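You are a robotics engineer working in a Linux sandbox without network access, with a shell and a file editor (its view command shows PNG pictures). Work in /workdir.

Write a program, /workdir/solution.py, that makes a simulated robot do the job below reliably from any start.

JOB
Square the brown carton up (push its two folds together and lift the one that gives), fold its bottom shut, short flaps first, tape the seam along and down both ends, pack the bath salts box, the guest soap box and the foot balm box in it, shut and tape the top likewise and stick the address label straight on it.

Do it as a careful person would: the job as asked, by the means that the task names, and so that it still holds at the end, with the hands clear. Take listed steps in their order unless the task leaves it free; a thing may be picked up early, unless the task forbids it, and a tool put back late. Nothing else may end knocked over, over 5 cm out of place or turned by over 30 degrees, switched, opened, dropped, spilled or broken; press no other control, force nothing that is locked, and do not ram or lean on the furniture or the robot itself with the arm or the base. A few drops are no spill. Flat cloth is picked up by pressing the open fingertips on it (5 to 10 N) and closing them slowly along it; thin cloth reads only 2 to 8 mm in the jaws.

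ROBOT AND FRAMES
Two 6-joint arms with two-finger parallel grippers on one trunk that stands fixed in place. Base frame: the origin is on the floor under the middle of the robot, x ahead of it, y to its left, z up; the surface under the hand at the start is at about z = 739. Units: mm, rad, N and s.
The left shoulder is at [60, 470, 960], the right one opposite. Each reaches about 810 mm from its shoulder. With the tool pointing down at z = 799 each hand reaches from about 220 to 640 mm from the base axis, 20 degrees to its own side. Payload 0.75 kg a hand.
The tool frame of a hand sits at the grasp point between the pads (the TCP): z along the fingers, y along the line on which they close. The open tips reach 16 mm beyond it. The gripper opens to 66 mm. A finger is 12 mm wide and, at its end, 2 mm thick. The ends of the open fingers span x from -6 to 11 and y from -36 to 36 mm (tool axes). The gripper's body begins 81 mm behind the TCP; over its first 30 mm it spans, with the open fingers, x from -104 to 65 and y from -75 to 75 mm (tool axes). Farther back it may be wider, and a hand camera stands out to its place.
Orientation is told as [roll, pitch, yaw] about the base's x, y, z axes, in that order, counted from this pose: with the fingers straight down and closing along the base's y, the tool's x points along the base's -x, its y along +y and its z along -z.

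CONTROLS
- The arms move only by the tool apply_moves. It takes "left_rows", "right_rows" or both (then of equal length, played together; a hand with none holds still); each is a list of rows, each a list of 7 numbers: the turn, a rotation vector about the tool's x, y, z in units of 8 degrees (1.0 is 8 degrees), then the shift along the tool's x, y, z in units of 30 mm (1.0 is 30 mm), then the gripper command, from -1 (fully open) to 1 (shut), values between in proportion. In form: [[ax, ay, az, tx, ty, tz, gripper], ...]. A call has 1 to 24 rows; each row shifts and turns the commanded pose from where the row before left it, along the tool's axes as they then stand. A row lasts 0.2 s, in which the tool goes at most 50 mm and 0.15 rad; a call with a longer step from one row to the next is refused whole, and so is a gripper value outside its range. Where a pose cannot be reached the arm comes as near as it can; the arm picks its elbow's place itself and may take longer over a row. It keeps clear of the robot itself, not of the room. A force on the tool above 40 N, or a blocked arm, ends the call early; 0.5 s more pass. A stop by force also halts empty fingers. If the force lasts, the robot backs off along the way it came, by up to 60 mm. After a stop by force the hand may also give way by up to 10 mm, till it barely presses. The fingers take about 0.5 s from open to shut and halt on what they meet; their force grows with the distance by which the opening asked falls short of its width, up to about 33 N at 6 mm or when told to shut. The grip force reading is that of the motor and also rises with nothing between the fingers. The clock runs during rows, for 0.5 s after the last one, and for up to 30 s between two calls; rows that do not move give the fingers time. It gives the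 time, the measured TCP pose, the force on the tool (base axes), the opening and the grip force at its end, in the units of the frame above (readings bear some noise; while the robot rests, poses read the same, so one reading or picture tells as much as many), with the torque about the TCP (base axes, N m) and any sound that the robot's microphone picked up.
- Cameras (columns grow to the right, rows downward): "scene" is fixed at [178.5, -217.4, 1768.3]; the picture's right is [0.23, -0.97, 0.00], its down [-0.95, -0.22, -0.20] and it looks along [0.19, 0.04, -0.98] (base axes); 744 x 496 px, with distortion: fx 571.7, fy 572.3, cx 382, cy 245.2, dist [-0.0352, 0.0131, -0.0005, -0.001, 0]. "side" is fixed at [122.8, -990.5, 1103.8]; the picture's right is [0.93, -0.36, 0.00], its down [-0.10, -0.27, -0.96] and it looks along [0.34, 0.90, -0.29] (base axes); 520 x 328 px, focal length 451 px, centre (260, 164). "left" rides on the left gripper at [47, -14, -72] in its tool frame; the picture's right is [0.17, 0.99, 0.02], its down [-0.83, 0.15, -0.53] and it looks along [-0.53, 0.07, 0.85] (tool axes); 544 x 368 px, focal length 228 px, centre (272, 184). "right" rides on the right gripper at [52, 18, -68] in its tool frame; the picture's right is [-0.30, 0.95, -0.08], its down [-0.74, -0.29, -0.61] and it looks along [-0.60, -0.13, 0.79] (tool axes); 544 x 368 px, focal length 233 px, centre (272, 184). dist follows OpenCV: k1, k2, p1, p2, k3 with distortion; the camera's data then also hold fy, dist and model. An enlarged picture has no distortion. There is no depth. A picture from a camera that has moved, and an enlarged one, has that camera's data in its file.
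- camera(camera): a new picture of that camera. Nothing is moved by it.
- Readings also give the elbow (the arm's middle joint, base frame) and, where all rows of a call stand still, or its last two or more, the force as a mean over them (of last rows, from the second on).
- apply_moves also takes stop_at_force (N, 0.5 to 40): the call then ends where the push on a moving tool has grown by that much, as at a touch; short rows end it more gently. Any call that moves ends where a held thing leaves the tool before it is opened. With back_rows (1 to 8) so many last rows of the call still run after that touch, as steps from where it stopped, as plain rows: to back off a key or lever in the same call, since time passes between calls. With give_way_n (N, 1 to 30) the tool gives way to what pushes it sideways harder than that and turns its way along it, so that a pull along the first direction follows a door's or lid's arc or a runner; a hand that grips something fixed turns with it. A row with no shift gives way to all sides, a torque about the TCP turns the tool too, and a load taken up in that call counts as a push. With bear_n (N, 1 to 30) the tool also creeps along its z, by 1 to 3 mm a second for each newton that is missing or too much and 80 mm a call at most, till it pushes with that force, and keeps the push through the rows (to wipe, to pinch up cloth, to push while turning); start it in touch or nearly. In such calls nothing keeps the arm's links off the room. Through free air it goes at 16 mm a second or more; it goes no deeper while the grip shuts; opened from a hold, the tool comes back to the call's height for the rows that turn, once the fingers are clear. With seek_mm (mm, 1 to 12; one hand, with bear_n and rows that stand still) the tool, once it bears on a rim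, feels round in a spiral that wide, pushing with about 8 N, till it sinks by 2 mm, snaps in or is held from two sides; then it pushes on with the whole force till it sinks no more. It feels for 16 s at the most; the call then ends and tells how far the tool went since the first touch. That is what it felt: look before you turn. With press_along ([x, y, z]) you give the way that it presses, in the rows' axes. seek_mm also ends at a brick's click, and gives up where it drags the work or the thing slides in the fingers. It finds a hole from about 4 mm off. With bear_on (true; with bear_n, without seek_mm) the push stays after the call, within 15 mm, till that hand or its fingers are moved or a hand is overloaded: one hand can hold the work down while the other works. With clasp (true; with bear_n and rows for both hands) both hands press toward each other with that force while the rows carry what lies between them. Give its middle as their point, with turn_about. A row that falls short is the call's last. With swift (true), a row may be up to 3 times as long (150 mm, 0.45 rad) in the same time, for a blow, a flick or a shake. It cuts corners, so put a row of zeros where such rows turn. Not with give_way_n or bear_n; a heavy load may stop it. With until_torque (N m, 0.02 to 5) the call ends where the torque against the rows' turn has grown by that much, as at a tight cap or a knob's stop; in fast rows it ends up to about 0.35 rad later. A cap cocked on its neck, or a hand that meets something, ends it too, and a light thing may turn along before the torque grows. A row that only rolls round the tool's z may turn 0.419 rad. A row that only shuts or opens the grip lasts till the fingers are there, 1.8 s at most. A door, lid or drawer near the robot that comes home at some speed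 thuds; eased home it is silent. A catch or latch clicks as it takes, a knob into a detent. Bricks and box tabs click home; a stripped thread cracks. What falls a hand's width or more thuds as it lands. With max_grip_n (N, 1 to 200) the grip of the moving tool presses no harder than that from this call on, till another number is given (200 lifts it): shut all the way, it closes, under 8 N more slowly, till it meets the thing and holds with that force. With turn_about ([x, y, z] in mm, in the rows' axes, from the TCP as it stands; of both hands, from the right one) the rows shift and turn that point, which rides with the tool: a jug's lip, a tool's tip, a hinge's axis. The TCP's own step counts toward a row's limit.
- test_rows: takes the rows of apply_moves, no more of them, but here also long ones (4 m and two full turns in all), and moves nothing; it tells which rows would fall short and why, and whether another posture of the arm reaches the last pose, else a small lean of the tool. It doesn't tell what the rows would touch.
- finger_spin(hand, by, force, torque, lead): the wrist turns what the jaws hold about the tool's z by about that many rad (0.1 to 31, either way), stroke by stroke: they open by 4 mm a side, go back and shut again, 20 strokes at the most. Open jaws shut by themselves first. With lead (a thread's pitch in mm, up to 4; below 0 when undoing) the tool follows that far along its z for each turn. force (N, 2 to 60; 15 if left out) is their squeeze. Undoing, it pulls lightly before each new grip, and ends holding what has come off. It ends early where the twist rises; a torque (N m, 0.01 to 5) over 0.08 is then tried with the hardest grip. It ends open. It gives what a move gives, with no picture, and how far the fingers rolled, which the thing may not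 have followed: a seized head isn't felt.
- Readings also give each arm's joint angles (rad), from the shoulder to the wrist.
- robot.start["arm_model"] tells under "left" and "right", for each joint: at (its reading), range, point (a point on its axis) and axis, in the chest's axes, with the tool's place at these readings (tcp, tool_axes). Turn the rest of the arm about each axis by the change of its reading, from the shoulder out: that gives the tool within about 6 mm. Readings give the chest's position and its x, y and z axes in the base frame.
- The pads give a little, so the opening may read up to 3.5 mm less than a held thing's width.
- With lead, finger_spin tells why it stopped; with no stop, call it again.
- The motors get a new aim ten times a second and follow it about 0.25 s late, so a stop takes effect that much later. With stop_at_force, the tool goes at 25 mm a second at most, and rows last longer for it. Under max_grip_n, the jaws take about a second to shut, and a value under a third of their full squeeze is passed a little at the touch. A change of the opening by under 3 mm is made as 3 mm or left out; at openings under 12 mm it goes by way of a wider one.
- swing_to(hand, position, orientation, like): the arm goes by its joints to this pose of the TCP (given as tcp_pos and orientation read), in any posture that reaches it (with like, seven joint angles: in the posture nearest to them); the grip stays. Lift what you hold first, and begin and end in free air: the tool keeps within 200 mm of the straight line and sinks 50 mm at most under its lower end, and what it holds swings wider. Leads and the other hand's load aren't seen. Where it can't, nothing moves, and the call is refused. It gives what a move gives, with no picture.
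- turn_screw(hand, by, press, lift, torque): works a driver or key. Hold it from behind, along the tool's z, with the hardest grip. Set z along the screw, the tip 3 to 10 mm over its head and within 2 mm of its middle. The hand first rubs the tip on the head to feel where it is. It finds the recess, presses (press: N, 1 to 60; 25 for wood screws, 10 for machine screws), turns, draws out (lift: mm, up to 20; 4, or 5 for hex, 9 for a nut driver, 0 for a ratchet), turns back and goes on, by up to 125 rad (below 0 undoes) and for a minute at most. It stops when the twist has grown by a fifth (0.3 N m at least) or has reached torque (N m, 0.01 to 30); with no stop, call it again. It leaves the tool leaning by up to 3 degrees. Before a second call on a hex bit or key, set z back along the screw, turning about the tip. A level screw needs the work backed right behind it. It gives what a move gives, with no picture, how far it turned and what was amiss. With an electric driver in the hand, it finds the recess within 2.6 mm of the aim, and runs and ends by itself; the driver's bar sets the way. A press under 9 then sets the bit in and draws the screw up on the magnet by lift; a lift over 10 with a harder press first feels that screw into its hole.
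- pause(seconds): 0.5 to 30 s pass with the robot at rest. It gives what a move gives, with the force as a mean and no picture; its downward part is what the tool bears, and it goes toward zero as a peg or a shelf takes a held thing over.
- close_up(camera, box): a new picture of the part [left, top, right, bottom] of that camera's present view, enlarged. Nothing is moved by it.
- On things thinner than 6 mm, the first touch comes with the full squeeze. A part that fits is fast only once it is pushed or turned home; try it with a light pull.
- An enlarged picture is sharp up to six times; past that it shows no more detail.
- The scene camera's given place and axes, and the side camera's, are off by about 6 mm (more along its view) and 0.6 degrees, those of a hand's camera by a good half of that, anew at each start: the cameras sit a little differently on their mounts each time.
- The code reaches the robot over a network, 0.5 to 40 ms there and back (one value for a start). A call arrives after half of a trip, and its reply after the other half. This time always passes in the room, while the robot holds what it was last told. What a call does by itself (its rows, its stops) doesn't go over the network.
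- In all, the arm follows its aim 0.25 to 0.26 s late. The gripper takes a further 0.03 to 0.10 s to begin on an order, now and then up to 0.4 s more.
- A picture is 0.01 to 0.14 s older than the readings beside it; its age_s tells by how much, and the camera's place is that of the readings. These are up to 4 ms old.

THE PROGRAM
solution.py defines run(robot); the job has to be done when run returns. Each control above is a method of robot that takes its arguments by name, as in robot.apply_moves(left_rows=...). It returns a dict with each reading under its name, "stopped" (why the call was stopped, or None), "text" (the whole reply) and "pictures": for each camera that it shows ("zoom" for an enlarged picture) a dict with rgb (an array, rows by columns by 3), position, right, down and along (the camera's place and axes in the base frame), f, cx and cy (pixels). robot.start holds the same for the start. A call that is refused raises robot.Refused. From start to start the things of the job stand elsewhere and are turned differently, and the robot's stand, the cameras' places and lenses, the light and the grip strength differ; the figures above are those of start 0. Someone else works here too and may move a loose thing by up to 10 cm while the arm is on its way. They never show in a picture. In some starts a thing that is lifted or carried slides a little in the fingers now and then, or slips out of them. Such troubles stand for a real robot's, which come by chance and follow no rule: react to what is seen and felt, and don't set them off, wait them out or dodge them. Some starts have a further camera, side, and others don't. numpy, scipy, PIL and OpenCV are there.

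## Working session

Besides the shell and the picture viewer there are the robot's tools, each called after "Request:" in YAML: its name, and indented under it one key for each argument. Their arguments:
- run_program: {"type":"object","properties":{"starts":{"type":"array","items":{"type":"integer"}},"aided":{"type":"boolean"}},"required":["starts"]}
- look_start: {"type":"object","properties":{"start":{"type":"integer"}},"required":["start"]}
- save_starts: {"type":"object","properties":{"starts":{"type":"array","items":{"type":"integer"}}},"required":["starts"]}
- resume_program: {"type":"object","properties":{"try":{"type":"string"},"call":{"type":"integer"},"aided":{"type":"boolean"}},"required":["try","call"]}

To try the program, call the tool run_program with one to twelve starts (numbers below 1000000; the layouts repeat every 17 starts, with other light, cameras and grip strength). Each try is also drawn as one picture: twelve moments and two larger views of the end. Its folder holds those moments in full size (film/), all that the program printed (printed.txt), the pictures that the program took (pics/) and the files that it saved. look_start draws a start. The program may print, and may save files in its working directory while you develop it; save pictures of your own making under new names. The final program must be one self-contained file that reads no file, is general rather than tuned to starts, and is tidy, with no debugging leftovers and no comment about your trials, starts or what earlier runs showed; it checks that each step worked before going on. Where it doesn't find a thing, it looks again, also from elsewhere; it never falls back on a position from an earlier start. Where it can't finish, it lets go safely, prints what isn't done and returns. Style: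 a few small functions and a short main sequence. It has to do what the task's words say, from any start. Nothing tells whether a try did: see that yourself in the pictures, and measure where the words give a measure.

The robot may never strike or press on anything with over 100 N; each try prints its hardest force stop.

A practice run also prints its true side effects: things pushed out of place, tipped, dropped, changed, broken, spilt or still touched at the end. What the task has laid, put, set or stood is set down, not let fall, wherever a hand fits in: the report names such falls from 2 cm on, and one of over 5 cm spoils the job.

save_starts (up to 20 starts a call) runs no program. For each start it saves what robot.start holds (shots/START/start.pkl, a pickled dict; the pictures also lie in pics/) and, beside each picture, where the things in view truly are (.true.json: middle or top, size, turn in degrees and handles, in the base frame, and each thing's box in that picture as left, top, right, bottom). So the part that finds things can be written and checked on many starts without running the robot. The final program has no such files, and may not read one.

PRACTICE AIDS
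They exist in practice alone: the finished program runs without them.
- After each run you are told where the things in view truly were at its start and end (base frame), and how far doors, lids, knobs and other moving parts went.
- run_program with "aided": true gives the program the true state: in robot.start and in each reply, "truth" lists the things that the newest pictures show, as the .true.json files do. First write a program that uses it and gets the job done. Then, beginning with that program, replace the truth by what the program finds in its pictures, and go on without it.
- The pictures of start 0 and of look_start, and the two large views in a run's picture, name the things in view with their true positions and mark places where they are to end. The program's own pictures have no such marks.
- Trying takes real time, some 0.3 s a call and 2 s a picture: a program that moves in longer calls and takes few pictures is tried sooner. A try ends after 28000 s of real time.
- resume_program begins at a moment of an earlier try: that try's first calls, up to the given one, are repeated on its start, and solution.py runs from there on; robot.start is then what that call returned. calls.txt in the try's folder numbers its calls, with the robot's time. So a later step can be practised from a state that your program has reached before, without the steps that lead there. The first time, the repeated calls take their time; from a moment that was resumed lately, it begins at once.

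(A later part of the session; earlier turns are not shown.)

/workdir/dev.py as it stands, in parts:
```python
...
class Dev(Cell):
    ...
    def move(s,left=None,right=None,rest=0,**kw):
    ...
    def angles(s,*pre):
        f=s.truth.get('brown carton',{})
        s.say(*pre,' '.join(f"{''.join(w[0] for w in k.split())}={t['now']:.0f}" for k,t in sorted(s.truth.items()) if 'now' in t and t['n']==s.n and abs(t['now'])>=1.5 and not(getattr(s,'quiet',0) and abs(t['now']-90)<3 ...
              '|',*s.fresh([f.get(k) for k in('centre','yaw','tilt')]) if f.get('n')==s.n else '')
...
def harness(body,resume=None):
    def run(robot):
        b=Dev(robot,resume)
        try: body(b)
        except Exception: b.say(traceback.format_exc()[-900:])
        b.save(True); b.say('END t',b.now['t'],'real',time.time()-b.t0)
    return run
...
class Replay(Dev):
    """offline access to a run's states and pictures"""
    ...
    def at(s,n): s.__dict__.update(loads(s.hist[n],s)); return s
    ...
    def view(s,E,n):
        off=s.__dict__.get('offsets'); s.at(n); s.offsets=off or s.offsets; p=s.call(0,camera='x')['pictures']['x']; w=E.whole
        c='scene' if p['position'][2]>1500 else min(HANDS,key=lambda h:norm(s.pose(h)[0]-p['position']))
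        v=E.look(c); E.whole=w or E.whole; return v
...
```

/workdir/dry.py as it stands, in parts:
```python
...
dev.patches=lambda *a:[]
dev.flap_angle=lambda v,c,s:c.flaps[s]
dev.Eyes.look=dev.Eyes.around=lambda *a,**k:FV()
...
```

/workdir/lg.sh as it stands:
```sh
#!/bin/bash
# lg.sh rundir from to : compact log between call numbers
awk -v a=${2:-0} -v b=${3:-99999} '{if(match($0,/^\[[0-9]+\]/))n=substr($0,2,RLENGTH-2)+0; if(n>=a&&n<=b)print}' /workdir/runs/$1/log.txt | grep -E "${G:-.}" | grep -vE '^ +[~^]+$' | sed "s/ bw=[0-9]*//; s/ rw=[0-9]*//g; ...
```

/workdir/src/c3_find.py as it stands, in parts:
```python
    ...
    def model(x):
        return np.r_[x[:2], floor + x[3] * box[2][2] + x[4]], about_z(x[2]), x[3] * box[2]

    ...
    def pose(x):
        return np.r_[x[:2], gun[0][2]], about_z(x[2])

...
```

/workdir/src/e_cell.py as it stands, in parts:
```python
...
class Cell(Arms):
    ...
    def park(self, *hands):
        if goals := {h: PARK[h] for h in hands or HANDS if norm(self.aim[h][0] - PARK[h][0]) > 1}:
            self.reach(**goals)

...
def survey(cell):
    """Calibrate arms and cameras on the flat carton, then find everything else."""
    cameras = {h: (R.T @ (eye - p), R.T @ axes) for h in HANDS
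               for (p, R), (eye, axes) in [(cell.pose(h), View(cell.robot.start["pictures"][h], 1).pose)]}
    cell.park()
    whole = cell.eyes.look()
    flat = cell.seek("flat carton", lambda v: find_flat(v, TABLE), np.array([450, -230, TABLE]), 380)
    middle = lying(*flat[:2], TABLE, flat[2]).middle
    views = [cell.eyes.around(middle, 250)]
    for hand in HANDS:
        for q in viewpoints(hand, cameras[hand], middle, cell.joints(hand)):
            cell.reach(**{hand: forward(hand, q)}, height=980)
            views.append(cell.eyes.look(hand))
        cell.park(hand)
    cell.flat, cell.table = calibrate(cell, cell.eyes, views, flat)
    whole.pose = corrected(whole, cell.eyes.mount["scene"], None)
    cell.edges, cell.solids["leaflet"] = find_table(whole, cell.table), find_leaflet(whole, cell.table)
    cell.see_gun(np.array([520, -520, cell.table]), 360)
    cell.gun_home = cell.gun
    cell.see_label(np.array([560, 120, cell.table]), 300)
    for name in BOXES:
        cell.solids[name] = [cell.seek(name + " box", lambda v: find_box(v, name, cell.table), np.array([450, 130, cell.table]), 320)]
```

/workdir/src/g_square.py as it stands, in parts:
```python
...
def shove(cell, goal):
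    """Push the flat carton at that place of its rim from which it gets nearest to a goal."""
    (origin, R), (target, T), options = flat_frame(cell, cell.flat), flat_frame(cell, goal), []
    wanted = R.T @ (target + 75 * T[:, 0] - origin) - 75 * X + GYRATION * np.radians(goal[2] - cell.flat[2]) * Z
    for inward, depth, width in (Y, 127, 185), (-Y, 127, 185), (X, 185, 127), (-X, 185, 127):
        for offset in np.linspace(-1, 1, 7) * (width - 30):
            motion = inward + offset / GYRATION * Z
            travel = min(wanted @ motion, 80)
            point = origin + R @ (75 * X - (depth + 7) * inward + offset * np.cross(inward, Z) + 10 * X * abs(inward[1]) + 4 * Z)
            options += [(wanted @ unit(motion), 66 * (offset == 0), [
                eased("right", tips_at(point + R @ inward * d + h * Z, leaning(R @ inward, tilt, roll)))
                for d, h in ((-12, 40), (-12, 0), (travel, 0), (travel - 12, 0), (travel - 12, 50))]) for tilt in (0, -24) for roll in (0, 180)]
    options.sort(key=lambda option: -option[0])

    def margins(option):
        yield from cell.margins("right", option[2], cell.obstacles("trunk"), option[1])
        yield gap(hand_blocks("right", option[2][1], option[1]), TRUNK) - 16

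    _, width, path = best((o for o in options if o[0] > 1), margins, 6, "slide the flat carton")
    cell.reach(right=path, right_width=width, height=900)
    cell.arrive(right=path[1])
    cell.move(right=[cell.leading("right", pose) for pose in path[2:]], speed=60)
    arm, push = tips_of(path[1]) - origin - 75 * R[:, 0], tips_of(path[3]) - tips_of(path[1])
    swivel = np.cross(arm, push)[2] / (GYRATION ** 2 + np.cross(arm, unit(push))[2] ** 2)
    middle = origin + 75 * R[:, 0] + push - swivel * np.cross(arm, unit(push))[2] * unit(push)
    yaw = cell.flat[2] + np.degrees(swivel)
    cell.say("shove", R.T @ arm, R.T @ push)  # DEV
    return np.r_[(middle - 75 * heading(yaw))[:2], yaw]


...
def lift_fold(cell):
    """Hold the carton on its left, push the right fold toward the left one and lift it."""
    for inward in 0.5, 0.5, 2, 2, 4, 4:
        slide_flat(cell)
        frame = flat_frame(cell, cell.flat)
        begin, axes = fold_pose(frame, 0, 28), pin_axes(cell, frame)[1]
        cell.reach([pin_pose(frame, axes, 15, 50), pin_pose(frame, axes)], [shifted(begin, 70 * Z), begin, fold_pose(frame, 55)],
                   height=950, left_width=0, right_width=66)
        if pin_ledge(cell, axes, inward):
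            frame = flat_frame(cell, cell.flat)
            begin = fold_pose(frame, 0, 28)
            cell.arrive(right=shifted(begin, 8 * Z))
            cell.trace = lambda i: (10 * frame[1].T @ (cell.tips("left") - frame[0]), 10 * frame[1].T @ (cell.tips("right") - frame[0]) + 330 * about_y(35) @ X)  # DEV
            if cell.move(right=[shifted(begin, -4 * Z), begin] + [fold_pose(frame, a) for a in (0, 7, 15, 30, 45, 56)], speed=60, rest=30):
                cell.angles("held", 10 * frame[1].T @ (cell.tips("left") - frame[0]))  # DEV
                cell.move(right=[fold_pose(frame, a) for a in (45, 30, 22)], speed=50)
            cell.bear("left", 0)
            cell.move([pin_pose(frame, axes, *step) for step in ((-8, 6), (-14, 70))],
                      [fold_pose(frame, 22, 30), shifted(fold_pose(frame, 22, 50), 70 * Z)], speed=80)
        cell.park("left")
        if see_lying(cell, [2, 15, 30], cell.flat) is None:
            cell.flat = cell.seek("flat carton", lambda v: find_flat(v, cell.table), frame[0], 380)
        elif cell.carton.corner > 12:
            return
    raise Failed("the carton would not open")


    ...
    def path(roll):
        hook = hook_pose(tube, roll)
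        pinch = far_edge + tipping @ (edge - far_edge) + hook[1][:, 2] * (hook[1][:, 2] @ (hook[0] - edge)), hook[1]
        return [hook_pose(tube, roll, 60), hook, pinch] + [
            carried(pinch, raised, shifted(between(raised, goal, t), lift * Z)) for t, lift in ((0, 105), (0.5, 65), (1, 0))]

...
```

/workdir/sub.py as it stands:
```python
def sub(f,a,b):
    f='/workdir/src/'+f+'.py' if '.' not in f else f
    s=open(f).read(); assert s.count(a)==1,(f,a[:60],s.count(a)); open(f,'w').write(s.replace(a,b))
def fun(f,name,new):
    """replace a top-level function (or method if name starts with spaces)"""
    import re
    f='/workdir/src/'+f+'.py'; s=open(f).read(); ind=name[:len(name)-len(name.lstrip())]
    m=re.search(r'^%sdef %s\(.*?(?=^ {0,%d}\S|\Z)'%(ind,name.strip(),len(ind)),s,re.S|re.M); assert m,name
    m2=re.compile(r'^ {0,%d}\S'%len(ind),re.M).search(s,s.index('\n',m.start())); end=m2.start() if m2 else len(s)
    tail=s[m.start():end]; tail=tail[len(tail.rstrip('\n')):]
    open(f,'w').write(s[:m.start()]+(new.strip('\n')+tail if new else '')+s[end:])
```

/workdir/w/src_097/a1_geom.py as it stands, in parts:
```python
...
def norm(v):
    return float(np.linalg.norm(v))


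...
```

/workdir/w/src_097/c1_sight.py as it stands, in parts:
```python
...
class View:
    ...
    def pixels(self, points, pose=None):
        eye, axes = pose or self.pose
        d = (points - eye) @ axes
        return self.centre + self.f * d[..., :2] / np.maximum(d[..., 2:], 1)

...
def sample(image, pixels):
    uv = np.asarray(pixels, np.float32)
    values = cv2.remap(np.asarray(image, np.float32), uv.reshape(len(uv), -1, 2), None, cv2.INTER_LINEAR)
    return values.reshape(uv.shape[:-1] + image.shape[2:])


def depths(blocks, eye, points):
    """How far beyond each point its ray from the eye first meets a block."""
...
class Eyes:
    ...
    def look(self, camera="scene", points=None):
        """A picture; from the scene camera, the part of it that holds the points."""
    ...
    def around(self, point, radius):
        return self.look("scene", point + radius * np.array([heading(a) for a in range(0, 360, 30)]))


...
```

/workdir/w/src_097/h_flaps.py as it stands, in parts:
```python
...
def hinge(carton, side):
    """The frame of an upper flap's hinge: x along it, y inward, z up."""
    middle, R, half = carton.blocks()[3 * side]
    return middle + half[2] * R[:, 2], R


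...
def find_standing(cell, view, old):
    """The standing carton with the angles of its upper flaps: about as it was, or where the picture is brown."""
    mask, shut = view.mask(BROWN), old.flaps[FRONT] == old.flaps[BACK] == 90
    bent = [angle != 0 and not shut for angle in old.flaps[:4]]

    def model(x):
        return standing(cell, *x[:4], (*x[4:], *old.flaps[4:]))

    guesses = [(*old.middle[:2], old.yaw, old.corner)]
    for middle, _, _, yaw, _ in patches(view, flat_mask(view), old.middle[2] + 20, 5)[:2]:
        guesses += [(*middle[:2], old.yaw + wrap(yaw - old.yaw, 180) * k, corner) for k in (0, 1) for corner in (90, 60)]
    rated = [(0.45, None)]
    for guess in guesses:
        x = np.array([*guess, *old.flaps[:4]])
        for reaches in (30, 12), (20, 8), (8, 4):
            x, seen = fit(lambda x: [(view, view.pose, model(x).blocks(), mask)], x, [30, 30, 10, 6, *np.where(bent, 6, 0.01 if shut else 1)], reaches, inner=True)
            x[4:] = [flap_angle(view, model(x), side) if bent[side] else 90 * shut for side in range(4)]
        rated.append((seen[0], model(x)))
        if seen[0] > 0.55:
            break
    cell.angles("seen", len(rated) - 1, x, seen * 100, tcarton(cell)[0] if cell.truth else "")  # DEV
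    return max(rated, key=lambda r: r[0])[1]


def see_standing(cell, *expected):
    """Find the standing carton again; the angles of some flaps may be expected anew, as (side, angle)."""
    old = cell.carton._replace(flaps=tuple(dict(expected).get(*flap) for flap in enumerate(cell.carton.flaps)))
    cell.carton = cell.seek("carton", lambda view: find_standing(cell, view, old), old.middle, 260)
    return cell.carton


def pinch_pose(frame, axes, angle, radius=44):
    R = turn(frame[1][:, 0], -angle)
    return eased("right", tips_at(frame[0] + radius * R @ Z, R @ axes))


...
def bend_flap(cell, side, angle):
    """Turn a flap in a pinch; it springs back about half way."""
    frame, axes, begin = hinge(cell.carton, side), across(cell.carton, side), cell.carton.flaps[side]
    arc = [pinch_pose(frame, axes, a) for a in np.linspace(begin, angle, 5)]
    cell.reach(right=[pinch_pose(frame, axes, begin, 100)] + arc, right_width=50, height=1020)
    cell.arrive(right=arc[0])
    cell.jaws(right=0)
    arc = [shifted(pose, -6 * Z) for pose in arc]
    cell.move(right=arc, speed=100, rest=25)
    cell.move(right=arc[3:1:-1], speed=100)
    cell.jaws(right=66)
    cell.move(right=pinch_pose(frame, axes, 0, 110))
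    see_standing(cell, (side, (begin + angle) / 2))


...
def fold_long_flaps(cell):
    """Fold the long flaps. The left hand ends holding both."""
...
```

View /workdir/w/a.png

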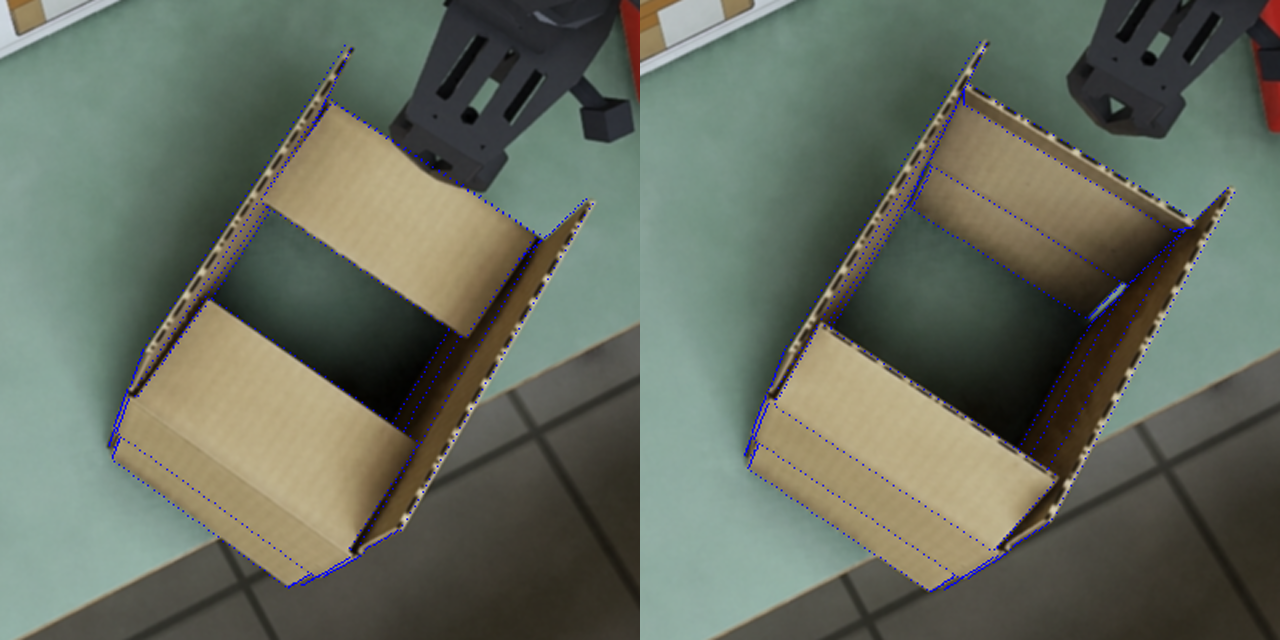

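```bash
cd /workdir && export OMP_NUM_THREADS=1 && cat >> dev.py <<'E'
def getview(r,n,cam='scene'):
    r.at(n-1); E=r.eyes; r.n=n; E.arms=r; w=E.whole; v=E.look(cam); E.whole=w; return v
E
cat > w/f2.py <<'E'
import sys; sys.path[:0]=['/workdir']
from dev import *
import re
D=[]
for d in sorted(glob.glob('/workdir/runs/09[3-9]_*')+glob.glob('/workdir/runs/10*')):
    if not os.path.exists(d+'/hist.pkl'): continue
    ns=[int(m) for m in re.findall(r'\[(\d+)\] seen',open(d+'/log.txt').read())]
    if not ns: continue
    r=Replay(d)
    for n in sorted(set(ns)):
        if n not in r.pics or n not in r.hist: continue
        r.at(n); c=r.carton; T=dict(r.truth); end='top' if c.flaps[4] else 'bottom'
        try: fl=[T[f'{s} {end} flap'] for s in('front','right','back','left')]
        except KeyError as e: print(d,n,e); continue
        v=getview(r,n)
        if v.pose[0][2]<1500: continue
        D.append((d[-11:],n))
        out=[]
        for side in (LEFT,RIGHT):
            t=fl[side]['now']
            origin,R=hinge(c,side); angles=np.arange(-10,101); along=np.arange(-60,61,2)
            edge = origin + along[:, None] * R[:, 0] + FLAP * (sin(angles)[:, None] * R[:, 1] + cos(angles)[:, None] * Z)[:, None]
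            tone = sample(v.bright, v.pixels(edge))
            f=np.percentile(np.abs(tone[:, 2:] - tone[:, :-2]), 60, axis=1)
            near=np.abs(angles-t)<6; far=np.abs(angles-t)>12
            out.append(f"t={t:3.0f}{'' if fl[side]['n']==n else '?'} at {100*f[near].max() if near.any() else 0:3.0f} else {100*f[far].max():3.0f}@{angles[far][f[far].argmax()]:3d}")
        if fl[0]['now']<20: print(d[-11:],n,' | '.join(out))
E
python3 w/f2.py 2>&1 | awk 'NR%2==0' | head -50
```

```text
/093_start5 113 t= 24 at  13 else   1@  4 | t= 23 at  10 else   3@ 11
/093_start5 132 t=100 at   3 else   4@ 35 | t= 64 at   7 else   1@ 30
/094_start5 253 t= -0? at  18 else   1@ 87 | t= -0? at  20 else   2@ 46
/094_start5 329 t= -0? at  17 else   3@ 67 | t= -0? at  18 else  11@ 52
/094_start5 379 t= 23 at   4 else   5@  4 | t= -0 at  13 else   9@ 54
/094_start5 398 t= 75 at   2 else   1@ 30 | t= 64 at   1 else   2@  7
/094_start5 421 t= 90 at   1 else   1@ 29 | t= 86 at   2 else   7@ 45
097_start23 95 t= 24 at   7 else   4@  7 | t= -0 at  12 else   1@ 16
097_start23 113 t= 64 at   3 else   1@ 30 | t= 61 at   0 else   2@ 15
097_start23 136 t= 88 at   1 else   1@ 49 | t= 89 at   1 else   1@ 75
097_start28 186 t= 23 at   7 else   8@  8 | t=  0 at  15 else   2@ 50
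097_start28 204 t= 75 at   2 else   2@ 63 | t= 61 at   7 else   7@ 29
097_start28 227 t= 93 at   3 else   3@ 55 | t= 95 at   4 else   3@ 27
097_start28 350 t= -1? at  23 else  29@ 90 | t= -0? at  21 else   3@ 71
101_start25 125 t= 23 at   4 else   6@  9 | t= -0 at  15 else   2@ 95
101_start25 145 t= 43 at   7 else   2@100 | t= 24 at   9 else   6@  3
101_start25 164 t= 90 at   5 else   6@ 21 | t= 62 at   3 else   3@ 88
101_start25 184 t= 92 at   4 else   7@ 19 | t= 64 at   3 else   3@ 94
```

```bash
cd /workdir && export OMP_NUM_THREADS=1 && python3 - <<'E'
s=open('/workdir/w/f2.py').read()
s=s.replace("""            tone = sample(v.bright, v.pixels(edge))
            f=np.percentile(np.abs(tone[:, 2:] - tone[:, :-2]), 60, axis=1)
""","""            a,b,cc=(sample(v.rgb,v.pixels(edge+k*R[:,1])) for k in(-3,0,3))
            free=depths(v.hiding,v.pose[0],edge.reshape(-1,3)).reshape(edge.shape[:2])>0
            g=np.linalg.norm(a-cc,axis=2); g[:,2:]+=2*np.linalg.norm(b[:,2:]-b[:,:-2],axis=2)
            f=np.array([np.percentile(x[m],40) if m.sum()>20 else 0 for x,m in zip(g,free)])
""").replace("far=np.abs(angles-t)>12","far=np.abs((v.pixels(edge[:,30])-v.pixels(edge[min(110,int(t)+10),30]))).max(1)>6")
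open('/workdir/w/f3.py','w').write(s)
E
python3 w/f3.py 2>&1 | head -50
```

```text
/093_start5 100 t= 24 at  99 else  53@ 28 | t= -0 at  60 else  16@ 26
/093_start5 113 t= 24 at  92 else  20@  5 | t= 23 at  49 else  17@ 28
/093_start5 122 t= 75 at  95 else  20@  5 | t= 64 at   0 else   3@-10
/093_start5 132 t=100 at  84 else   4@ 66 | t= 64 at  34 else  21@  8
/093_start5 144 t= 90 at  90 else  23@  6 | t= 92 at  77 else   5@ 65
/094_start5 253 t= -0? at  84 else  19@ 11 | t= -0? at  77 else  19@ 17
/094_start5 291 t= -0? at  84 else  59@ 77 | t= -0? at  77 else  21@ 17
/094_start5 329 t= -0? at  90 else  59@ 80 | t= -0? at  78 else  60@ 42
/094_start5 369 t= -0? at  86 else  49@ 83 | t= -0? at  77 else  62@ 42
/094_start5 379 t= 23 at  48 else  38@ 27 | t= -0 at  54 else  44@ 41
/094_start5 389 t= 23 at  95 else  22@ 90 | t= 24 at  36 else  47@ 57
/094_start5 398 t= 75 at  90 else  20@  6 | t= 64 at   0 else   5@-10
/094_start5 409 t= 90 at  78 else   5@ 58 | t= 64 at  44 else  32@  8
/094_start5 421 t= 90 at  83 else  20@  5 | t= 86 at  47 else  29@ 47
097_start23 86 t=  0? at  65 else  12@ 27 | t= -0? at  93 else  32@ 15
097_start23 95 t= 24 at 117 else  70@  8 | t= -0 at  60 else  26@ 16
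097_start23 104 t= 24 at 104 else  18@  9 | t= 22 at   0 else  10@ 42
097_start23 113 t= 64 at 107 else  19@ 10 | t= 61 at   0 else  49@  6
097_start23 123 t= 97 at  91 else   4@ 59 | t= 61 at  49 else  30@  6
097_start23 136 t= 88 at  99 else  18@  9 | t= 89 at   2 else   0@-10
097_start28 177 t=  1? at 104 else  51@  6 | t=  0? at  87 else  20@ 73
097_start28 186 t= 23 at   0 else  17@-10 | t=  0 at  61 else  12@ 23
097_start28 195 t= 23 at 125 else  16@-10 | t= 24 at  84 else  20@ 28
097_start28 204 t= 75 at 109 else  15@-10 | t= 61 at  34 else  21@ 74
097_start28 216 t=105 at   0 else  10@-10 | t= 60 at   0 else   5@ -3
097_start28 227 t= 93 at 102 else 102@ 55 | t= 95 at  71 else  74@ 24
097_start28 316 t= -1? at  96 else  15@ 36 | t= -0? at  99 else  21@ 50
097_start28 350 t= -1? at  91 else  87@ 88 | t= -0? at 100 else  19@ 50
101_start25 116 t=  0? at  99 else   6@ 29 | t= -0? at  59 else  14@ 90
101_start25 125 t= 23 at   0 else   6@  1 | t= -0 at  44 else  12@ 27
101_start25 136 t= 23 at 100 else   6@ 52 | t= 23 at  59 else  28@ 30
101_start25 145 t= 43 at 105 else   5@ 66 | t= 24 at  40 else  24@ 30
101_start25 154 t= 76 at  88 else   4@ 42 | t= 62 at  49 else  14@ 84
101_start25 164 t= 90 at   0 else  11@ 17 | t= 62 at   0 else   4@  6
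101_start25 173 t= 90 at  85 else   5@ 42 | t= 64 at  52 else  14@ 83
101_start25 184 t= 92 at   0 else  11@ 10 | t= 64 at   0 else   4@  2
101_start25 197 t= 92 at  85 else   5@ 41 | t= 95 at  69 else  37@ 28
```

```bash
cd /workdir && export OMP_NUM_THREADS=1 && python3 - <<'E'
from sub import *
fun('h_flaps','flap_angle','''
def flap_angle(view, carton, side, expected):
    """The angle at which a flap's free edge shows; the expected one where it doesn't."""
    (origin, R), angles = hinge(carton, side), np.arange(-10, 101)
    edge = origin + np.arange(-60, 61, 2)[:, None] * R[:, 0] + FLAP * (sin(angles)[:, None] * R[:, 1] + cos(angles)[:, None] * Z)[:, None]
    before, on, beyond = (sample(view.rgb, view.pixels(edge + inward * R[:, 1])) for inward in (-3, 0, 3))
    step, flutes = np.linalg.norm(before - beyond, axis=2)[:, 2:], np.linalg.norm(on[:, 2:] - on[:, :-2], axis=2)
    clearness = np.percentile(step + 2 * flutes, 40, axis=1) / (1 + ((angles - expected) / 25) ** 2)
    return angles[clearness.argmax()] if clearness.max() > 0.08 else expected
''')
sub('h_flaps','''*np.where(bent, 6, 0.01 if shut else 1)], reaches, inner=True)
            x[4:] = [flap_angle(view, model(x), side) if''','''*np.where(bent, 3, 0.01 if shut else 1)], reaches, inner=True)
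            x[4:] = [flap_angle(view, model(x), side, old.flaps[side]) if''')
sub('h_flaps','''    cell.move(right=pinch_pose(frame, axes, 0, 110))
''','''    cell.move(right=pinch_pose(frame, axes, 0, 110))
    cell.park()
''')
sub('h_flaps','''    cell.park("left")
    see_standing(cell, (LEFT, 62), (RIGHT, 62))''','''    cell.park()
    see_standing(cell, (LEFT, 66), (RIGHT, 62))''')
sub('h_flaps','''speed=60)
    see_standing(cell, (side, 92))''','''speed=60)
    cell.park()
    see_standing(cell, (side, 92))''')
E
cat > w/f4.py <<'E'
import sys; sys.path[:0]=['/workdir']
from dev import *
import re
for d in sorted(glob.glob('/workdir/runs/09[47]_*')+glob.glob('/workdir/runs/10*')):
    ns=[int(m) for m in re.findall(r'\[(\d+)\] seen',open(d+'/log.txt').read())]
    if not ns: continue
    r=Replay(d); r.angles=lambda *a:0; out=[]
    for n in sorted(set(ns)):
        if n not in r.pics or n not in r.hist: continue
        r.at(n); c=r.carton; T=dict(r.truth); end='top' if c.flaps[4] else 'bottom'
        fl=[T[f'{s} {end} flap']['now'] for s in('front','right','back','left')]
        v=getview(r,n)
        if v.pose[0][2]<1500 or fl[0]>20 or fl[3]<10: continue
        e=[0 if abs(a)<5 else 22 if a<40 else 64 if a<80 else 92 for a in fl]
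        g=find_standing(r,v,c._replace(flaps=tuple(e)+c.flaps[4:]))
        out.append(f"{n}: L{g.flaps[3]:.0f}/{fl[3]:.0f} R{g.flaps[1]:.0f}/{fl[1]:.0f}")
    print(d[-11:],'; '.join(out))
E
python3 w/f4.py; cat src/g_square.py
```

```text
/094_start5 379: L6/23 R0/-0; 389: L23/23 R24/24; 398: L71/75 R64/64; 409: L93/90 R62/64; 421: L92/90 R81/86
097_start23 95: L8/24 R0/-0; 104: L24/24 R22/22; 113: L63/64 R64/61; 123: L94/97 R60/61; 136: L91/88 R92/89
097_start28 186: L28/23 R0/0; 195: L23/23 R23/24; 204: L65/75 R74/61; 216: L99/105 R64/60; 227: L91/93 R94/95
101_start25 125: L22/23 R0/-0; 136: L23/23 R22/23; 145: L42/43 R23/24; 154: L65/76 R61/62; 164: L95/90 R62/62; 173: L93/90 R64/64; 184: L89/92 R63/64; 197: L94/92 R95/95


# ---------------------------------------------------------------- squaring the carton up

GYRATION = 150


def flat_block(frame, rim=0):
    return block(*frame, [-110 - rim, -127 - rim, 0], [260 + rim, 127 + rim, 14])


def flat_frame(cell, flat):
    return np.array([*flat[:2], cell.table]), about_z(flat[2])


def pin_pose(frame, axes, inward=0, height=0):
    """Left fingertips on the strip by which the lower near flap sticks out from under the upper one."""
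    return tips_at(frame[0] + frame[1] @ [-32, inward - 125, height], frame[1] @ axes)


def pin_axes(cell, frame):
    """The room that the left hand has for that at best, and how it then leans."""
    def room(axes):
        pose = pin_pose(frame, axes)
        return min(gap(hand_blocks("left", pose, 0), TRUNK) - 12, *cell.margins("left", [pose], cell.obstacles(*BOXES), 0))

    leans = (turn(X, a) @ turn(Y, -b) @ DOWN for a, b in ((28, 30), (28, 18), (28, 38), (38, 24)))
    return max(((room(axes), axes) for axes in leans), key=lambda r: r[0])


def fold_pose(frame, angle, out=0):
    """The right hand's lower finger under the fold that gives, as it rises on its arc."""
    dx, dz = (np.interp(angle, [0, 15, 56], v) for v in ([-14, -14, -8], [1.5, -10, -8]))
    place = np.array([LONG / 2 + WIDE * cos(angle) + dx + out, -15, WIDE * sin(angle) + dz]) + about_y(35) @ [-33, 0, 0]
    return tips_at(frame[0] + frame[1] @ place, frame[1] @ leaning(-X, 35, 90))


def squaring_room(cell, flat):
    """The room that it takes to slide the carton to a place and to open it there."""
    frame = flat_frame(cell, flat)
    return ([flat_block(flat_frame(cell, f), 8) for f in np.linspace(cell.flat, flat, 5)] + lying(*flat[:2], cell.table, flat[2], 50).blocks()
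            + hand_blocks("left", pin_pose(frame, pin_axes(cell, frame)[1])) + hand_blocks("right", fold_pose(frame, 0, 28)))


def squaring_margins(cell, flat):
    """The room that both hands have at the flat carton."""
    frame, fixed = flat_frame(cell, flat), cell.obstacles("gun", *BOXES)
    yield cell.on_table(frame[0] + frame[1] @ [-25, -125, 0]) + 5
    yield gap([flat_block(frame)], fixed) + 8
    hook = hook_pose(lying(*flat[:2], cell.table, flat[2], 20), 90, 60)
    yield min(gap(hand_blocks("right", hook), fixed) - 12, 3 * (bearing(outward("right", hook[0])) - flat[2] - 107))
    yield pin_axes(cell, frame)[0] - 4
    yield from cell.margins("right", [fold_pose(frame, 0, 28), fold_pose(frame, 50)], fixed)


def squaring_spot(cell):
    """The nearest place where both hands can get at the flat carton."""
    def margins(flat):
        yield from squaring_margins(cell, flat)
        yield gap([flat_block(flat_frame(cell, f)) for f in np.linspace(cell.flat, flat, 7)[1:]], cell.obstacles("gun", *BOXES)) + 12

    spots = sorted(map(np.array, itertools.product(range(390, 511, 10), range(-290, -40, 10), range(-130, -54, 5))),
                   key=lambda f: norm((f - cell.flat) * [1, 1, 4]))
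    return best(spots, margins, 14, "open the carton")


def see_lying(cell, angles, flat):
    """Find the carton again as it lies on its front wall, opened by about one of some angles."""
    view = cell.eyes.around(lying(*flat[:2], cell.table, flat[2], 45).middle, 290)
    mask = view.mask(BROWN)
    x, seen = max((fit(lambda x: [(view, view.pose, lying(*x[:2], cell.table, *x[2:]).blocks(), mask)],
                       [*flat, angle], [30, 30, 8, 20 if angle > 2 else 0.1], (30, 12, 5)) for angle in angles),
                  key=lambda result: result[1][0])
    if seen[0] < 0.5:
        return None
    cell.flat, cell.carton = x[:3], lying(*x[:2], cell.table, *x[2:])
    return cell.carton


def shove(cell, goal):
    """Push the flat carton at that place of its rim from which it gets nearest to a goal."""
    (origin, R), (target, T), options = flat_frame(cell, cell.flat), flat_frame(cell, goal), []
    wanted = R.T @ (target + 75 * T[:, 0] - origin) - 75 * X + GYRATION * np.radians(goal[2] - cell.flat[2]) * Z
    for inward, depth, width in (Y, 127, 185), (-Y, 127, 185), (X, 185, 127), (-X, 185, 127):
        for offset in np.linspace(-1, 1, 7) * (width - 30):
            motion = inward + offset / GYRATION * Z
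            travel = min(wanted @ motion, 80)
            point = origin + R @ (75 * X - (depth + 7) * inward + offset * np.cross(inward, Z) + 10 * X * abs(inward[1]) + 4 * Z)
            options += [(wanted @ unit(motion), 66 * (offset == 0), [
                eased("right", tips_at(point + R @ inward * d + h * Z, leaning(R @ inward, tilt, roll)))
                for d, h in ((-12, 40), (-12, 0), (travel, 0), (travel - 12, 0), (travel - 12, 50))]) for tilt in (0, -24) for roll in (0, 180)]
    options.sort(key=lambda option: -option[0])

    def margins(option):
        yield from cell.margins("right", option[2], cell.obstacles("trunk"), option[1])
        yield gap(hand_blocks("right", option[2][1], option[1]), TRUNK) - 16

    _, width, path = best((o for o in options if o[0] > 1), margins, 6, "slide the flat carton")
    cell.reach(right=path, right_width=width, height=900)
    cell.arrive(right=path[1])
    cell.move(right=[cell.leading("right", pose) for pose in path[2:]], speed=60)
    arm, push = tips_of(path[1]) - origin - 75 * R[:, 0], tips_of(path[3]) - tips_of(path[1])
    swivel = np.cross(arm, push)[2] / (GYRATION ** 2 + np.cross(arm, unit(push))[2] ** 2)
    middle = origin + 75 * R[:, 0] + push - swivel * np.cross(arm, unit(push))[2] * unit(push)
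    yaw = cell.flat[2] + np.degrees(swivel)
    cell.say("shove", R.T @ arm, R.T @ push)  # DEV
    return np.r_[(middle - 75 * heading(yaw))[:2], yaw]


def slide_flat(cell):
    """Make room, and slide the flat carton to where it can be opened."""
    for _ in range(12):
        ready = min(squaring_margins(cell, cell.flat)) > 4
        goal = cell.flat if ready else squaring_spot(cell)
        clear_boxes(cell, squaring_room(cell, goal) + working_room(cell))
        clear_gun(cell, squaring_room(cell, goal) + working_room(cell))
        if ready:
            return
        expected = shove(cell, goal)
        if see_lying(cell, [2], expected) is None:
            cell.flat = cell.seek("flat carton", lambda v: find_flat(v, cell.table), flat_frame(cell, goal)[0], 380)
        cell.angles("shoved", goal, expected, cell.flat)  # DEV
    raise Failed("the flat carton would not slide")


def pin_ledge(cell, axes, inward):
    """Press on the lower flap's edge; the height at which the fingertips come to rest tells whether they have hit it."""
    for _ in range(6):
        before = cell.flat
        if see_lying(cell, [2], before) is None or norm(cell.flat - before) > 15:
            return False
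        frame = flat_frame(cell, cell.flat)
        cell.move([pin_pose(frame, axes, inward, h) for h in (30, 14)], rest=1)
        cell.settle(pin_pose(frame, axes, inward), within=1.2, pressing=Z)
        cell.shift(-9 * Z, speed=30, rest=1)
        cell.bear("left", 8)
        height = cell.tips("left")[2] - cell.table
        cell.say("probe", inward, 10 * frame[1].T @ (cell.tips("left") - frame[0]), cell.flat)  # DEV
        if 1.9 < height < 6.5:
            cell.bear("left", 16)
            return cell.shift(5 * frame[1][:, 1])
        inward += 3 if height < 4 else -2.5
        cell.bear("left", 0)
        cell.shift(45 * Z, speed=60)
    return False


def lift_fold(cell):
    """Hold the carton on its left, push the right fold toward the left one and lift it."""
    for inward in 0.5, 0.5, 2, 2, 4, 4:
        slide_flat(cell)
        frame = flat_frame(cell, cell.flat)
        begin, axes = fold_pose(frame, 0, 28), pin_axes(cell, frame)[1]
        cell.reach([pin_pose(frame, axes, 15, 50), pin_pose(frame, axes)], [shifted(begin, 70 * Z), begin, fold_pose(frame, 55)],
                   height=950, left_width=0, right_width=66)
        if pin_ledge(cell, axes, inward):
            frame = flat_frame(cell, cell.flat)
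            begin = fold_pose(frame, 0, 28)
            cell.arrive(right=shifted(begin, 8 * Z))
            cell.trace = lambda i: (10 * frame[1].T @ (cell.tips("left") - frame[0]), 10 * frame[1].T @ (cell.tips("right") - frame[0]) + 330 * about_y(35) @ X)  # DEV
            if cell.move(right=[shifted(begin, -4 * Z), begin] + [fold_pose(frame, a) for a in (0, 7, 15, 30, 45, 56)], speed=60, rest=30):
                cell.angles("held", 10 * frame[1].T @ (cell.tips("left") - frame[0]))  # DEV
                cell.move(right=[fold_pose(frame, a) for a in (45, 30, 22)], speed=50)
            cell.bear("left", 0)
            cell.move([pin_pose(frame, axes, *step) for step in ((-8, 6), (-14, 70))],
                      [fold_pose(frame, 22, 30), shifted(fold_pose(frame, 22, 50), 70 * Z)], speed=80)
        cell.park("left")
        if see_lying(cell, [2, 15, 30], cell.flat) is None:
            cell.flat = cell.seek("flat carton", lambda v: find_flat(v, cell.table), frame[0], 380)
        elif cell.carton.corner > 12:
            return
    raise Failed("the carton would not open")


def hook_pose(tube, roll, out=0):
    """Open fingers that slope down over and under the upper near flap of the lying tube."""
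    edge = tube.at(WIDE / 2 * cos(tube.corner) - 25, WIDE / 2 * sin(tube.corner), HALF_HEIGHT[0] + FLAP)
    R = leaning(-tube.axes[:, 2], 45)
    depth = min(60, (WIDE * sin(tube.corner) - 14) / cos(45))
    return tips_at(edge + R @ [-27, 0, depth - out], R @ turn(Z, roll))


def stand_up(cell, goal):
    """Take the tube by its upper near flap and bring it into a pose."""
    tube = cell.carton
    far_edge, tipping = tube.at(0, -WIDE / 2 * sin(tube.corner), -HALF_HEIGHT[0] - FLAP), turn(tube.axes[:, 0], -45)
    edge = tube.at(WIDE / 2 * cos(tube.corner) - 25, WIDE / 2 * sin(tube.corner) + CARD / 2, HALF_HEIGHT[0] + FLAP)
    raised = carried(tube, (far_edge, np.eye(3)), (far_edge, tipping))

    def path(roll):
        hook = hook_pose(tube, roll)
        pinch = far_edge + tipping @ (edge - far_edge) + hook[1][:, 2] * (hook[1][:, 2] @ (hook[0] - edge)), hook[1]
        return [hook_pose(tube, roll, 60), hook, pinch] + [
            carried(pinch, raised, shifted(between(raised, goal, t), lift * Z)) for t, lift in ((0, 105), (0.5, 65), (1, 0))]

    way = best(map(path, (90, -90)), lambda p: cell.margins("right", p, cell.obstacles()), 20, "stand the carton up")
    cell.reach(right=[shifted(way[0], 80 * Z + 20 * X)] + way, right_width=66)
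    cell.arrive(right=way[0])
    cell.move(right=cell.leading("right", way[1]), speed=80)
    cell.angles("hooked"); cell.show("right")  # DEV
    cell.arrive(right=way[2], speed=80)
    cell.jaws(right=0)
    cell.angles("pinched", cell.width("right"))  # DEV
    cell.arrive(right=way[3:], speed=120, within=3)
    cell.carton = goal


def push_square(cell):
    """Push the left fold on toward the right one, past square so that it stays square."""
    tube = cell.carton
    hinge = tube.at(WIDE / 2 * cos(tube.corner) - LONG / 2, WIDE / 2 * sin(tube.corner), 28)

    def push(angle, out=CARD):
        return tips_at(hinge + about_z(tube.yaw + angle) @ [-112, out, 0],
                       leaning(heading(tube.yaw + np.interp(angle, [20, 66, 160], [-10, 5, 30])), 80))

    path = [push(0, 10)] + [push(a) for a in np.linspace(tube.corner, 156, 9)]
    cell.say(best_posture("left", path))  # DEV
    cell.reach([shifted(path[0], -70 * heading(tube.yaw - 10))] + path, left_width=0)
    cell.move(path, speed=90, rest=30)
    cell.angles("over"); cell.show()  # DEV
    cell.move([push(a) for a in (140, 120, 100, 80)] + [push(80, 60)], speed=70)


def set_down(cell):
    """Stand the squared tube, which hangs by its back flap, at the workplace."""
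    goal, (p, R) = standing(cell, *cell.workplace), cell.pose("right")
    axes = about_z(goal.yaw + 180 * (R[:, 1] @ goal.axes[:, 1] < 0)) @ DOWN
    pose = goal.at(-25, (WIDE + CARD) / 2, p[2] - cell.carton.middle[2]), axes
    cell.arrive(right=shifted(pose, 25 * Z), within=4, speed=100)
    cell.move(right=cell.leading("right", shifted(pose, 2 * Z)), speed=50)
    cell.angles("down"); cell.show("right")  # DEV
    cell.jaws(right=66)
    cell.move(right=eased("right", shifted(pose, 70 * Z)))
    cell.carton = goal


def square_up(cell):
    cell.workplace = find_workplace(cell, upright=False)
    lift_fold(cell)
    cell.angles("lifted", cell.flat, cell.carton.corner)  # DEV
    corner = cell.carton.corner
    back = np.array([445, -150, cell.table + 222])
    stand_up(cell, Carton(back - WIDE / 2 * heading(corner - 70), about_z(-70), corner))
    cell.angles("hanging")  # DEV
    push_square(cell)
    cell.park("left")
    set_down(cell)
```

```bash
cd /workdir && cat > solution.py <<'E'
import sys; sys.path.insert(0,'/workdir')
from dev import *
def body(b):
    b.park(); see_standing(b,(LEFT,92)); b.tracing=1; fold_long_flaps(b); b.park('right'); b.eyes.around(b.carton.middle,200)
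run=harness(body,('101_start25',197))
E
cat w/whole.py dry.py
```

```text
import sys; sys.path.insert(0,'/workdir')
from dev import *
def body(b): steps(b)
run=harness(body)
"""dry run of solution.py on an ideal robot with blind (stubbed) vision. usage: dry.py  (resume state)  |  import: mock(cell)"""
import sys,os,re,pickle,inspect; sys.path.insert(0,'/workdir'); os.makedirs('/workdir/w/dry',exist_ok=True); os.chdir('/workdir/w/dry')
import dev
from dev import *
class FV:
    pose=(np.array([200,-200,1700.]),np.eye(3)); hiding=[]
    def mask(s,c): return 0
dev.fit=lambda sc,guess,*a,**k:(np.array(guess,float),np.ones(4))
_pin,_sl=dev.pin_ledge,dev.see_lying
dev.pin_ledge=lambda c,a,i:c.move([pin_pose(flat_frame(c,c.flat),a,0,h) for h in (45,4)])
dev.see_lying=lambda c,angles,f:_sl(c,[19] if len(angles)>1 else angles,f)
dev.tape_shows=lambda *a:np.ones(3); dev.tape_shows.dbg=np.ones(1)
dev.patches=lambda *a:[]
dev.flap_angle=lambda v,c,s:c.flaps[s]
dev.Eyes.look=dev.Eyes.around=lambda *a,**k:FV()
class Mock:
    Refused=ValueError
    def __init__(s,c):
        s.c=c; s.now=dict(c.now); s.aim=dict(c.sent); s.q={h:c.joints(h)-c.offsets[h] for h in HANDS}; s.bad={}; s.t=0; s.hold=2.5
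        dev.find_box=lambda v,name,floor:c.solids[name][0]; dev.refind_box=lambda v,n,b,f:b; dev.find_gun=lambda v,t:c.gun; dev.refind_gun=lambda v,g:g; dev.refind_gun.dbg=0,0; dev.find_label=lambda v,h:c.label if h<c.table+80 else (np.r_[label_spot(c.carton)[0][:2],h],c.carton.axes)
    def flag(s,kind,val):
        st=[f'{f.function}:{f.lineno}' for f in inspect.stack(0) if '/src/' in f.filename and 'b_arms' not in f.filename or f.function=='body'][:2]
        k=(kind,'<'.join(st)); s.bad[k]=min(s.bad.get(k,999),val)
    def apply_moves(s,**kw):
        for i in range(max(len(kw.get(h+'_rows',[])) for h in HANDS)):
            s.t+=.2
            for h in HANDS:
                if h+'_rows' not in kw: continue
                p,R=s.aim[h]; r=np.array(kw[h+'_rows'][i]); assert norm(r[:3])*8<=8.6 and norm(r[3:6])*30<=50
                s.aim[h]=p,R=p+R@r[3:6]*30,R@turn(r[:3],8); q=nearest(h,(p,R),s.q[h])
                if q is None: s.flag(h+' far',598-norm(p-200*R[:,2]-SHOULDER[h]))
                else:
                    s.q[h]=q; room=min(*(q-LIMITS[:,0]),*(LIMITS[:,1]-q))
                    if room<0: s.flag(h+' j%d'%(1+np.argmin(np.minimum(q-LIMITS[:,0],LIMITS[:,1]-q))),room)
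                q=np.radians(s.q[h]*([-1,1,1,-1,1,-1] if h=='left' else 1)); w=33*(1-r[6])
                fs=[f.function for f in inspect.stack(0)] if w<1 else []
                if w<1: w=50 if 'pick_box' in fs else 21 if 'pick_gun' in fs else s.now[h+'_grip_width'] if s.now[h+'_grip_width'] in(50,21) else 2.5
                s.now.update({h+'_tcp_pos':list(p),h+'_orientation':list(Rotation.from_matrix(R@DOWN).as_euler('xyz')),h+'_grip_width':w,h+'_joint angles':list(np.insert(q,2,0))})
                if i%2==0 and r[:6].any():
                    B=hand_blocks(h,(p,R),w); o=HANDS[h=='left']
                    g=gap(B,hand_blocks(o,s.aim[o],s.now[o+'_grip_width']))
                    if g<int(os.environ.get('AA',7)): s.flag('arm-arm',g)
                    for k,b in s.c.solids.items():
                        g=gap(B[8:] if k in BOXES or k=='gun' else B,b)
                        if g<(16 if k=='trunk' else -21 if k=='carton' and h=='right' and p[1]<-60 else -6 if k=='feeder' and abs(R[2,1])>.7 else 3): s.flag(h+' '+k,g)
        return {**s.now,'t':s.t,'text':'t: heard: rip, snap','stopped':None}
    def pause(s,seconds): s.t+=seconds; return {**s.now,'t':s.t,'text':'t:','stopped':None}
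    def swing_to(s,**k): return s.pause(0)
    def report(s): return '; '.join(f'{k[0]} {v:.0f} {k[1]}' for k,v in s.bad.items())
def go(b):
    n=b.n; b.robot=Mock(b); b.zoom=b.snap=b.save=lambda *a,**k:None; b.truth={}; err=''
    try: solution.body(b)
    except Failed as e:
        tb=e.__traceback__; fs=[]
        while tb: fs.append(tb); tb=tb.tb_next
        err='FAILED '+str(e)+' '+'<'.join(f'{f.tb_frame.f_code.co_name}:{f.tb_lineno}' for f in fs[:-4:-1]); L=fs[-1].tb_frame.f_locals
        if 'goals' in L:
            for h,p in as_paths(L['left'],L['right']).items():
                q=L['goals'][h][0]
                for i,x in enumerate(p):
                    q=None if q is None else nearest(h,x,q)
                    if q is None or leeway(q)<0: err+=f' {h}[{i}] {None if q is None else q.round()} {stretch(h,x):.0f}'; break
    except Exception: err=traceback.format_exc()[-700:]
    if os.environ.get('ALL'): print(open('log.txt').read())
    return 't=%.0f calls=%d '%(b.robot.t,b.n-n)+b.robot.report()+' '+err
def layout(k):
    b=Dev.__new__(Dev); b.__dict__.update(pickle.load(open('/workdir/w/cells.pkl','rb'))[k].__dict__); b.eyes.arms=b; b.gun_home=b.gun
    b.n=1; b.log=open('log.txt','w'); return f'{k}: '+go(b)
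if __name__=='__main__':
    import solution, multiprocessing
    m=re.search(r"harness\(body,\('(\w+)',(\d+)\)",open('/workdir/solution.py').read())
    if m and len(sys.argv)<2: print(go(Dev(None,(m[1],int(m[2])))))
    else:
        for r in multiprocessing.Pool(2).imap(layout,[int(a) for a in sys.argv[1:]] or range(17)): print(r)
```

Request:
resume_program:
  try: "101_start25"
  call: 197
  aided: true

```text
start 25: the program ran to its end; ended at 429 s after 22 calls; force stops 0; side effects: gift carton back bottom is still touched; gift carton front bottom is still touched; picture: runs/102_start25/film.png
truly, at the start (base frame, mm): brown carton middle [495.0, -66.0, 741.0], turned -76.0 degrees; bath salts box middle [458.0, 141.0, 758.0], turned -160.0 degrees; brown carton inside top [451.0, -77.0, 818.0], turned -76.0 degrees; guest soap box middle [328.0, 153.0, 754.0], turned -63.0 degrees; foot balm box middle [361.0, 325.0, 756.0], turned 5.0 degrees; address label middle [503.0, 329.0, 814.0], turned -91.0 degrees; label feeder middle [529.0, 328.0, 777.0], turned -91.0 degrees; brown carton left bottom flap middle [404.0, -53.0, 747.0], turned to 0.0 degrees (shut 90.0, open 0.0); brown carton front bottom flap middle [408.0, -88.0, 741.0], turned to 0.0 degrees (shut 90.0, open 0.0); brown carton left wall middle [486.0, -32.0, 747.0], turned to 2.0 degrees (shut 90.0, open 0.0); brown carton back bottom flap middle [445.0, -233.0, 750.0], turned to 0.0 degrees (shut 90.0, open 0.0); brown carton left top flap middle [569.0, -11.0, 747.0], turned to 0.0 degrees (shut 90.0, open 0.0); brown carton right bottom flap middle [457.0, -266.0, 744.0], turned to -0.0 degrees (shut 90.0, open 0.0); brown carton back wall middle [531.0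, -212.0, 750.0], turned to 178.0 degrees (shut 90.0, open 0.0); brown carton front top flap middle [581.0, -45.0, 741.0], turned to 0.0 degrees (shut 90.0, open 0.0)
truly, at the end (base frame, mm): brown carton middle [369.0, -200.0, 866.0], turned -45.0 degrees; bath salts box middle [458.0, 141.0, 758.0], turned -160.0 degrees; brown carton inside top [423.0, -145.0, 910.0], turned -45.0 degrees; guest soap box middle [328.0, 153.0, 754.0], turned -63.0 degrees; foot balm box middle [361.0, 325.0, 756.0], turned 5.0 degrees; address label middle [503.0, 329.0, 814.0], turned -91.0 degrees; brown carton left bottom flap middle [371.0, -94.0, 910.0], turned to 93.1 degrees (shut 90.0, open 0.0); brown carton left wall middle [345.0, -67.0, 866.0], turned to 89.2 degrees (shut 90.0, open 0.0); brown carton back bottom flap middle [452.0, -119.0, 916.0], turned to 90.5 degrees (shut 90.0, open 0.0); brown carton front bottom flap middle [396.0, -173.0, 916.0], turned to 90.5 degrees (shut 90.0, open 0.0); brown carton back wall middle [479.0, -92.0, 866.0], turned to 90.8 degrees (shut 90.0, open 0.0); brown carton left top flap middle [345.0, -67.0, 781.0], turned to 1.1 degrees (shut 90.0, open 0.0); brown carton right bottom flap middle [476.0, -198.0, 911.0], turned to 92.6 degrees (shut 90.0, open 0.0); brown carton back top flap middle [478.0, -93.0, 777.0], turned to 0.8 degrees (shut 90.0, open 0.0); brown carton front top flap middle [369.0, -199.0, 777.0], turned to 1.7 degrees (shut 90.0, open 0.0); brown carton right wall middle [503.0, -225.0, 866.0], turned to 89.2 degrees (shut 90.0, open 0.0)
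truly, parts that move: brown carton left bottom flap turns from 90 (shut) to 0 (open) degrees: 0 at the start, -0.1 to 152.2 on the way, 93.1 at the end; brown carton front bottom flap turns from 90 (shut) to 0 (open) degrees: 0 at the start, -1.4 to 90.5 on the way, 90.5 at the end; brown carton left wall turns from 90 (shut) to 0 (open) degrees: 2 at the start, 2 to 135 on the way, 89.2 at the end; brown carton back bottom flap turns from 90 (shut) to 0 (open) degrees: 0 at the start, -4.1 to 90.5 on the way, 90.5 at the end; brown carton left top flap turns from 90 (shut) to 0 (open) degrees: 0 at the start, -0.1 to 2.5 on the way, 1.1 at the end; brown carton right bottom flap turns from 90 (shut) to 0 (open) degrees: -0 at the start, -0 to 94.7 on the way, 92.6 at the end; brown carton back wall turns from 90 (shut) to 0 (open) degrees: 178 at the start, 45 to 178 on the way, 90.8 at the end; brown carton front top flap turns from 90 (shut) to 0 (open) degrees: 0 at the start, -7.5 to 1.7 on the way, 1.7 at the end
```

```bash
cd /workdir && ./lg.sh 102_start25 197 300; sed -i 's/dev.flap_angle=lambda v,c,s:c.flaps\[s\]/dev.flap_angle=lambda v,c,s,e:e/' dry.py
```

```text
[200] seen 1 [398 -154 -48 87 0 94 0 94] [83] [402 -150 866]
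[206] squeezed 66 [10 37 55] bbf=39 btf=2 fbf=22 | [353 -204 866 -45 90]
[207] [3 47 41] [46 43 41] bbf=61 btf=8 fbf=33 | [368 -199 866 -45 90]
[208] [5 60 29] [45 58 27] bbf=68 btf=5 fbf=52 ftf=-2 | [372 -195 866 -44 90]
[209] [6 55 22] [45 67 22] bbf=72 btf=10 fbf=59 ftf=-8 | [377 -190 865 -44 90]
[210] [2 50 5] [47 67 12] btf=6 fbf=78 ftf=-4 | [374 -194 866 -45 90]
[210] long [2 50 5] [47 67 12] btf=6 fbf=78 ftf=-4
[212] seen 1 [426 -144 -45 89 90 90 90 90] [93] [429 -140 865] btf=6 fbf=78 ftf=-4
[217] held [-81 -1 54] ftf=2 | [369 -200 866 -45 90]
[219] END t 429 real 47
```

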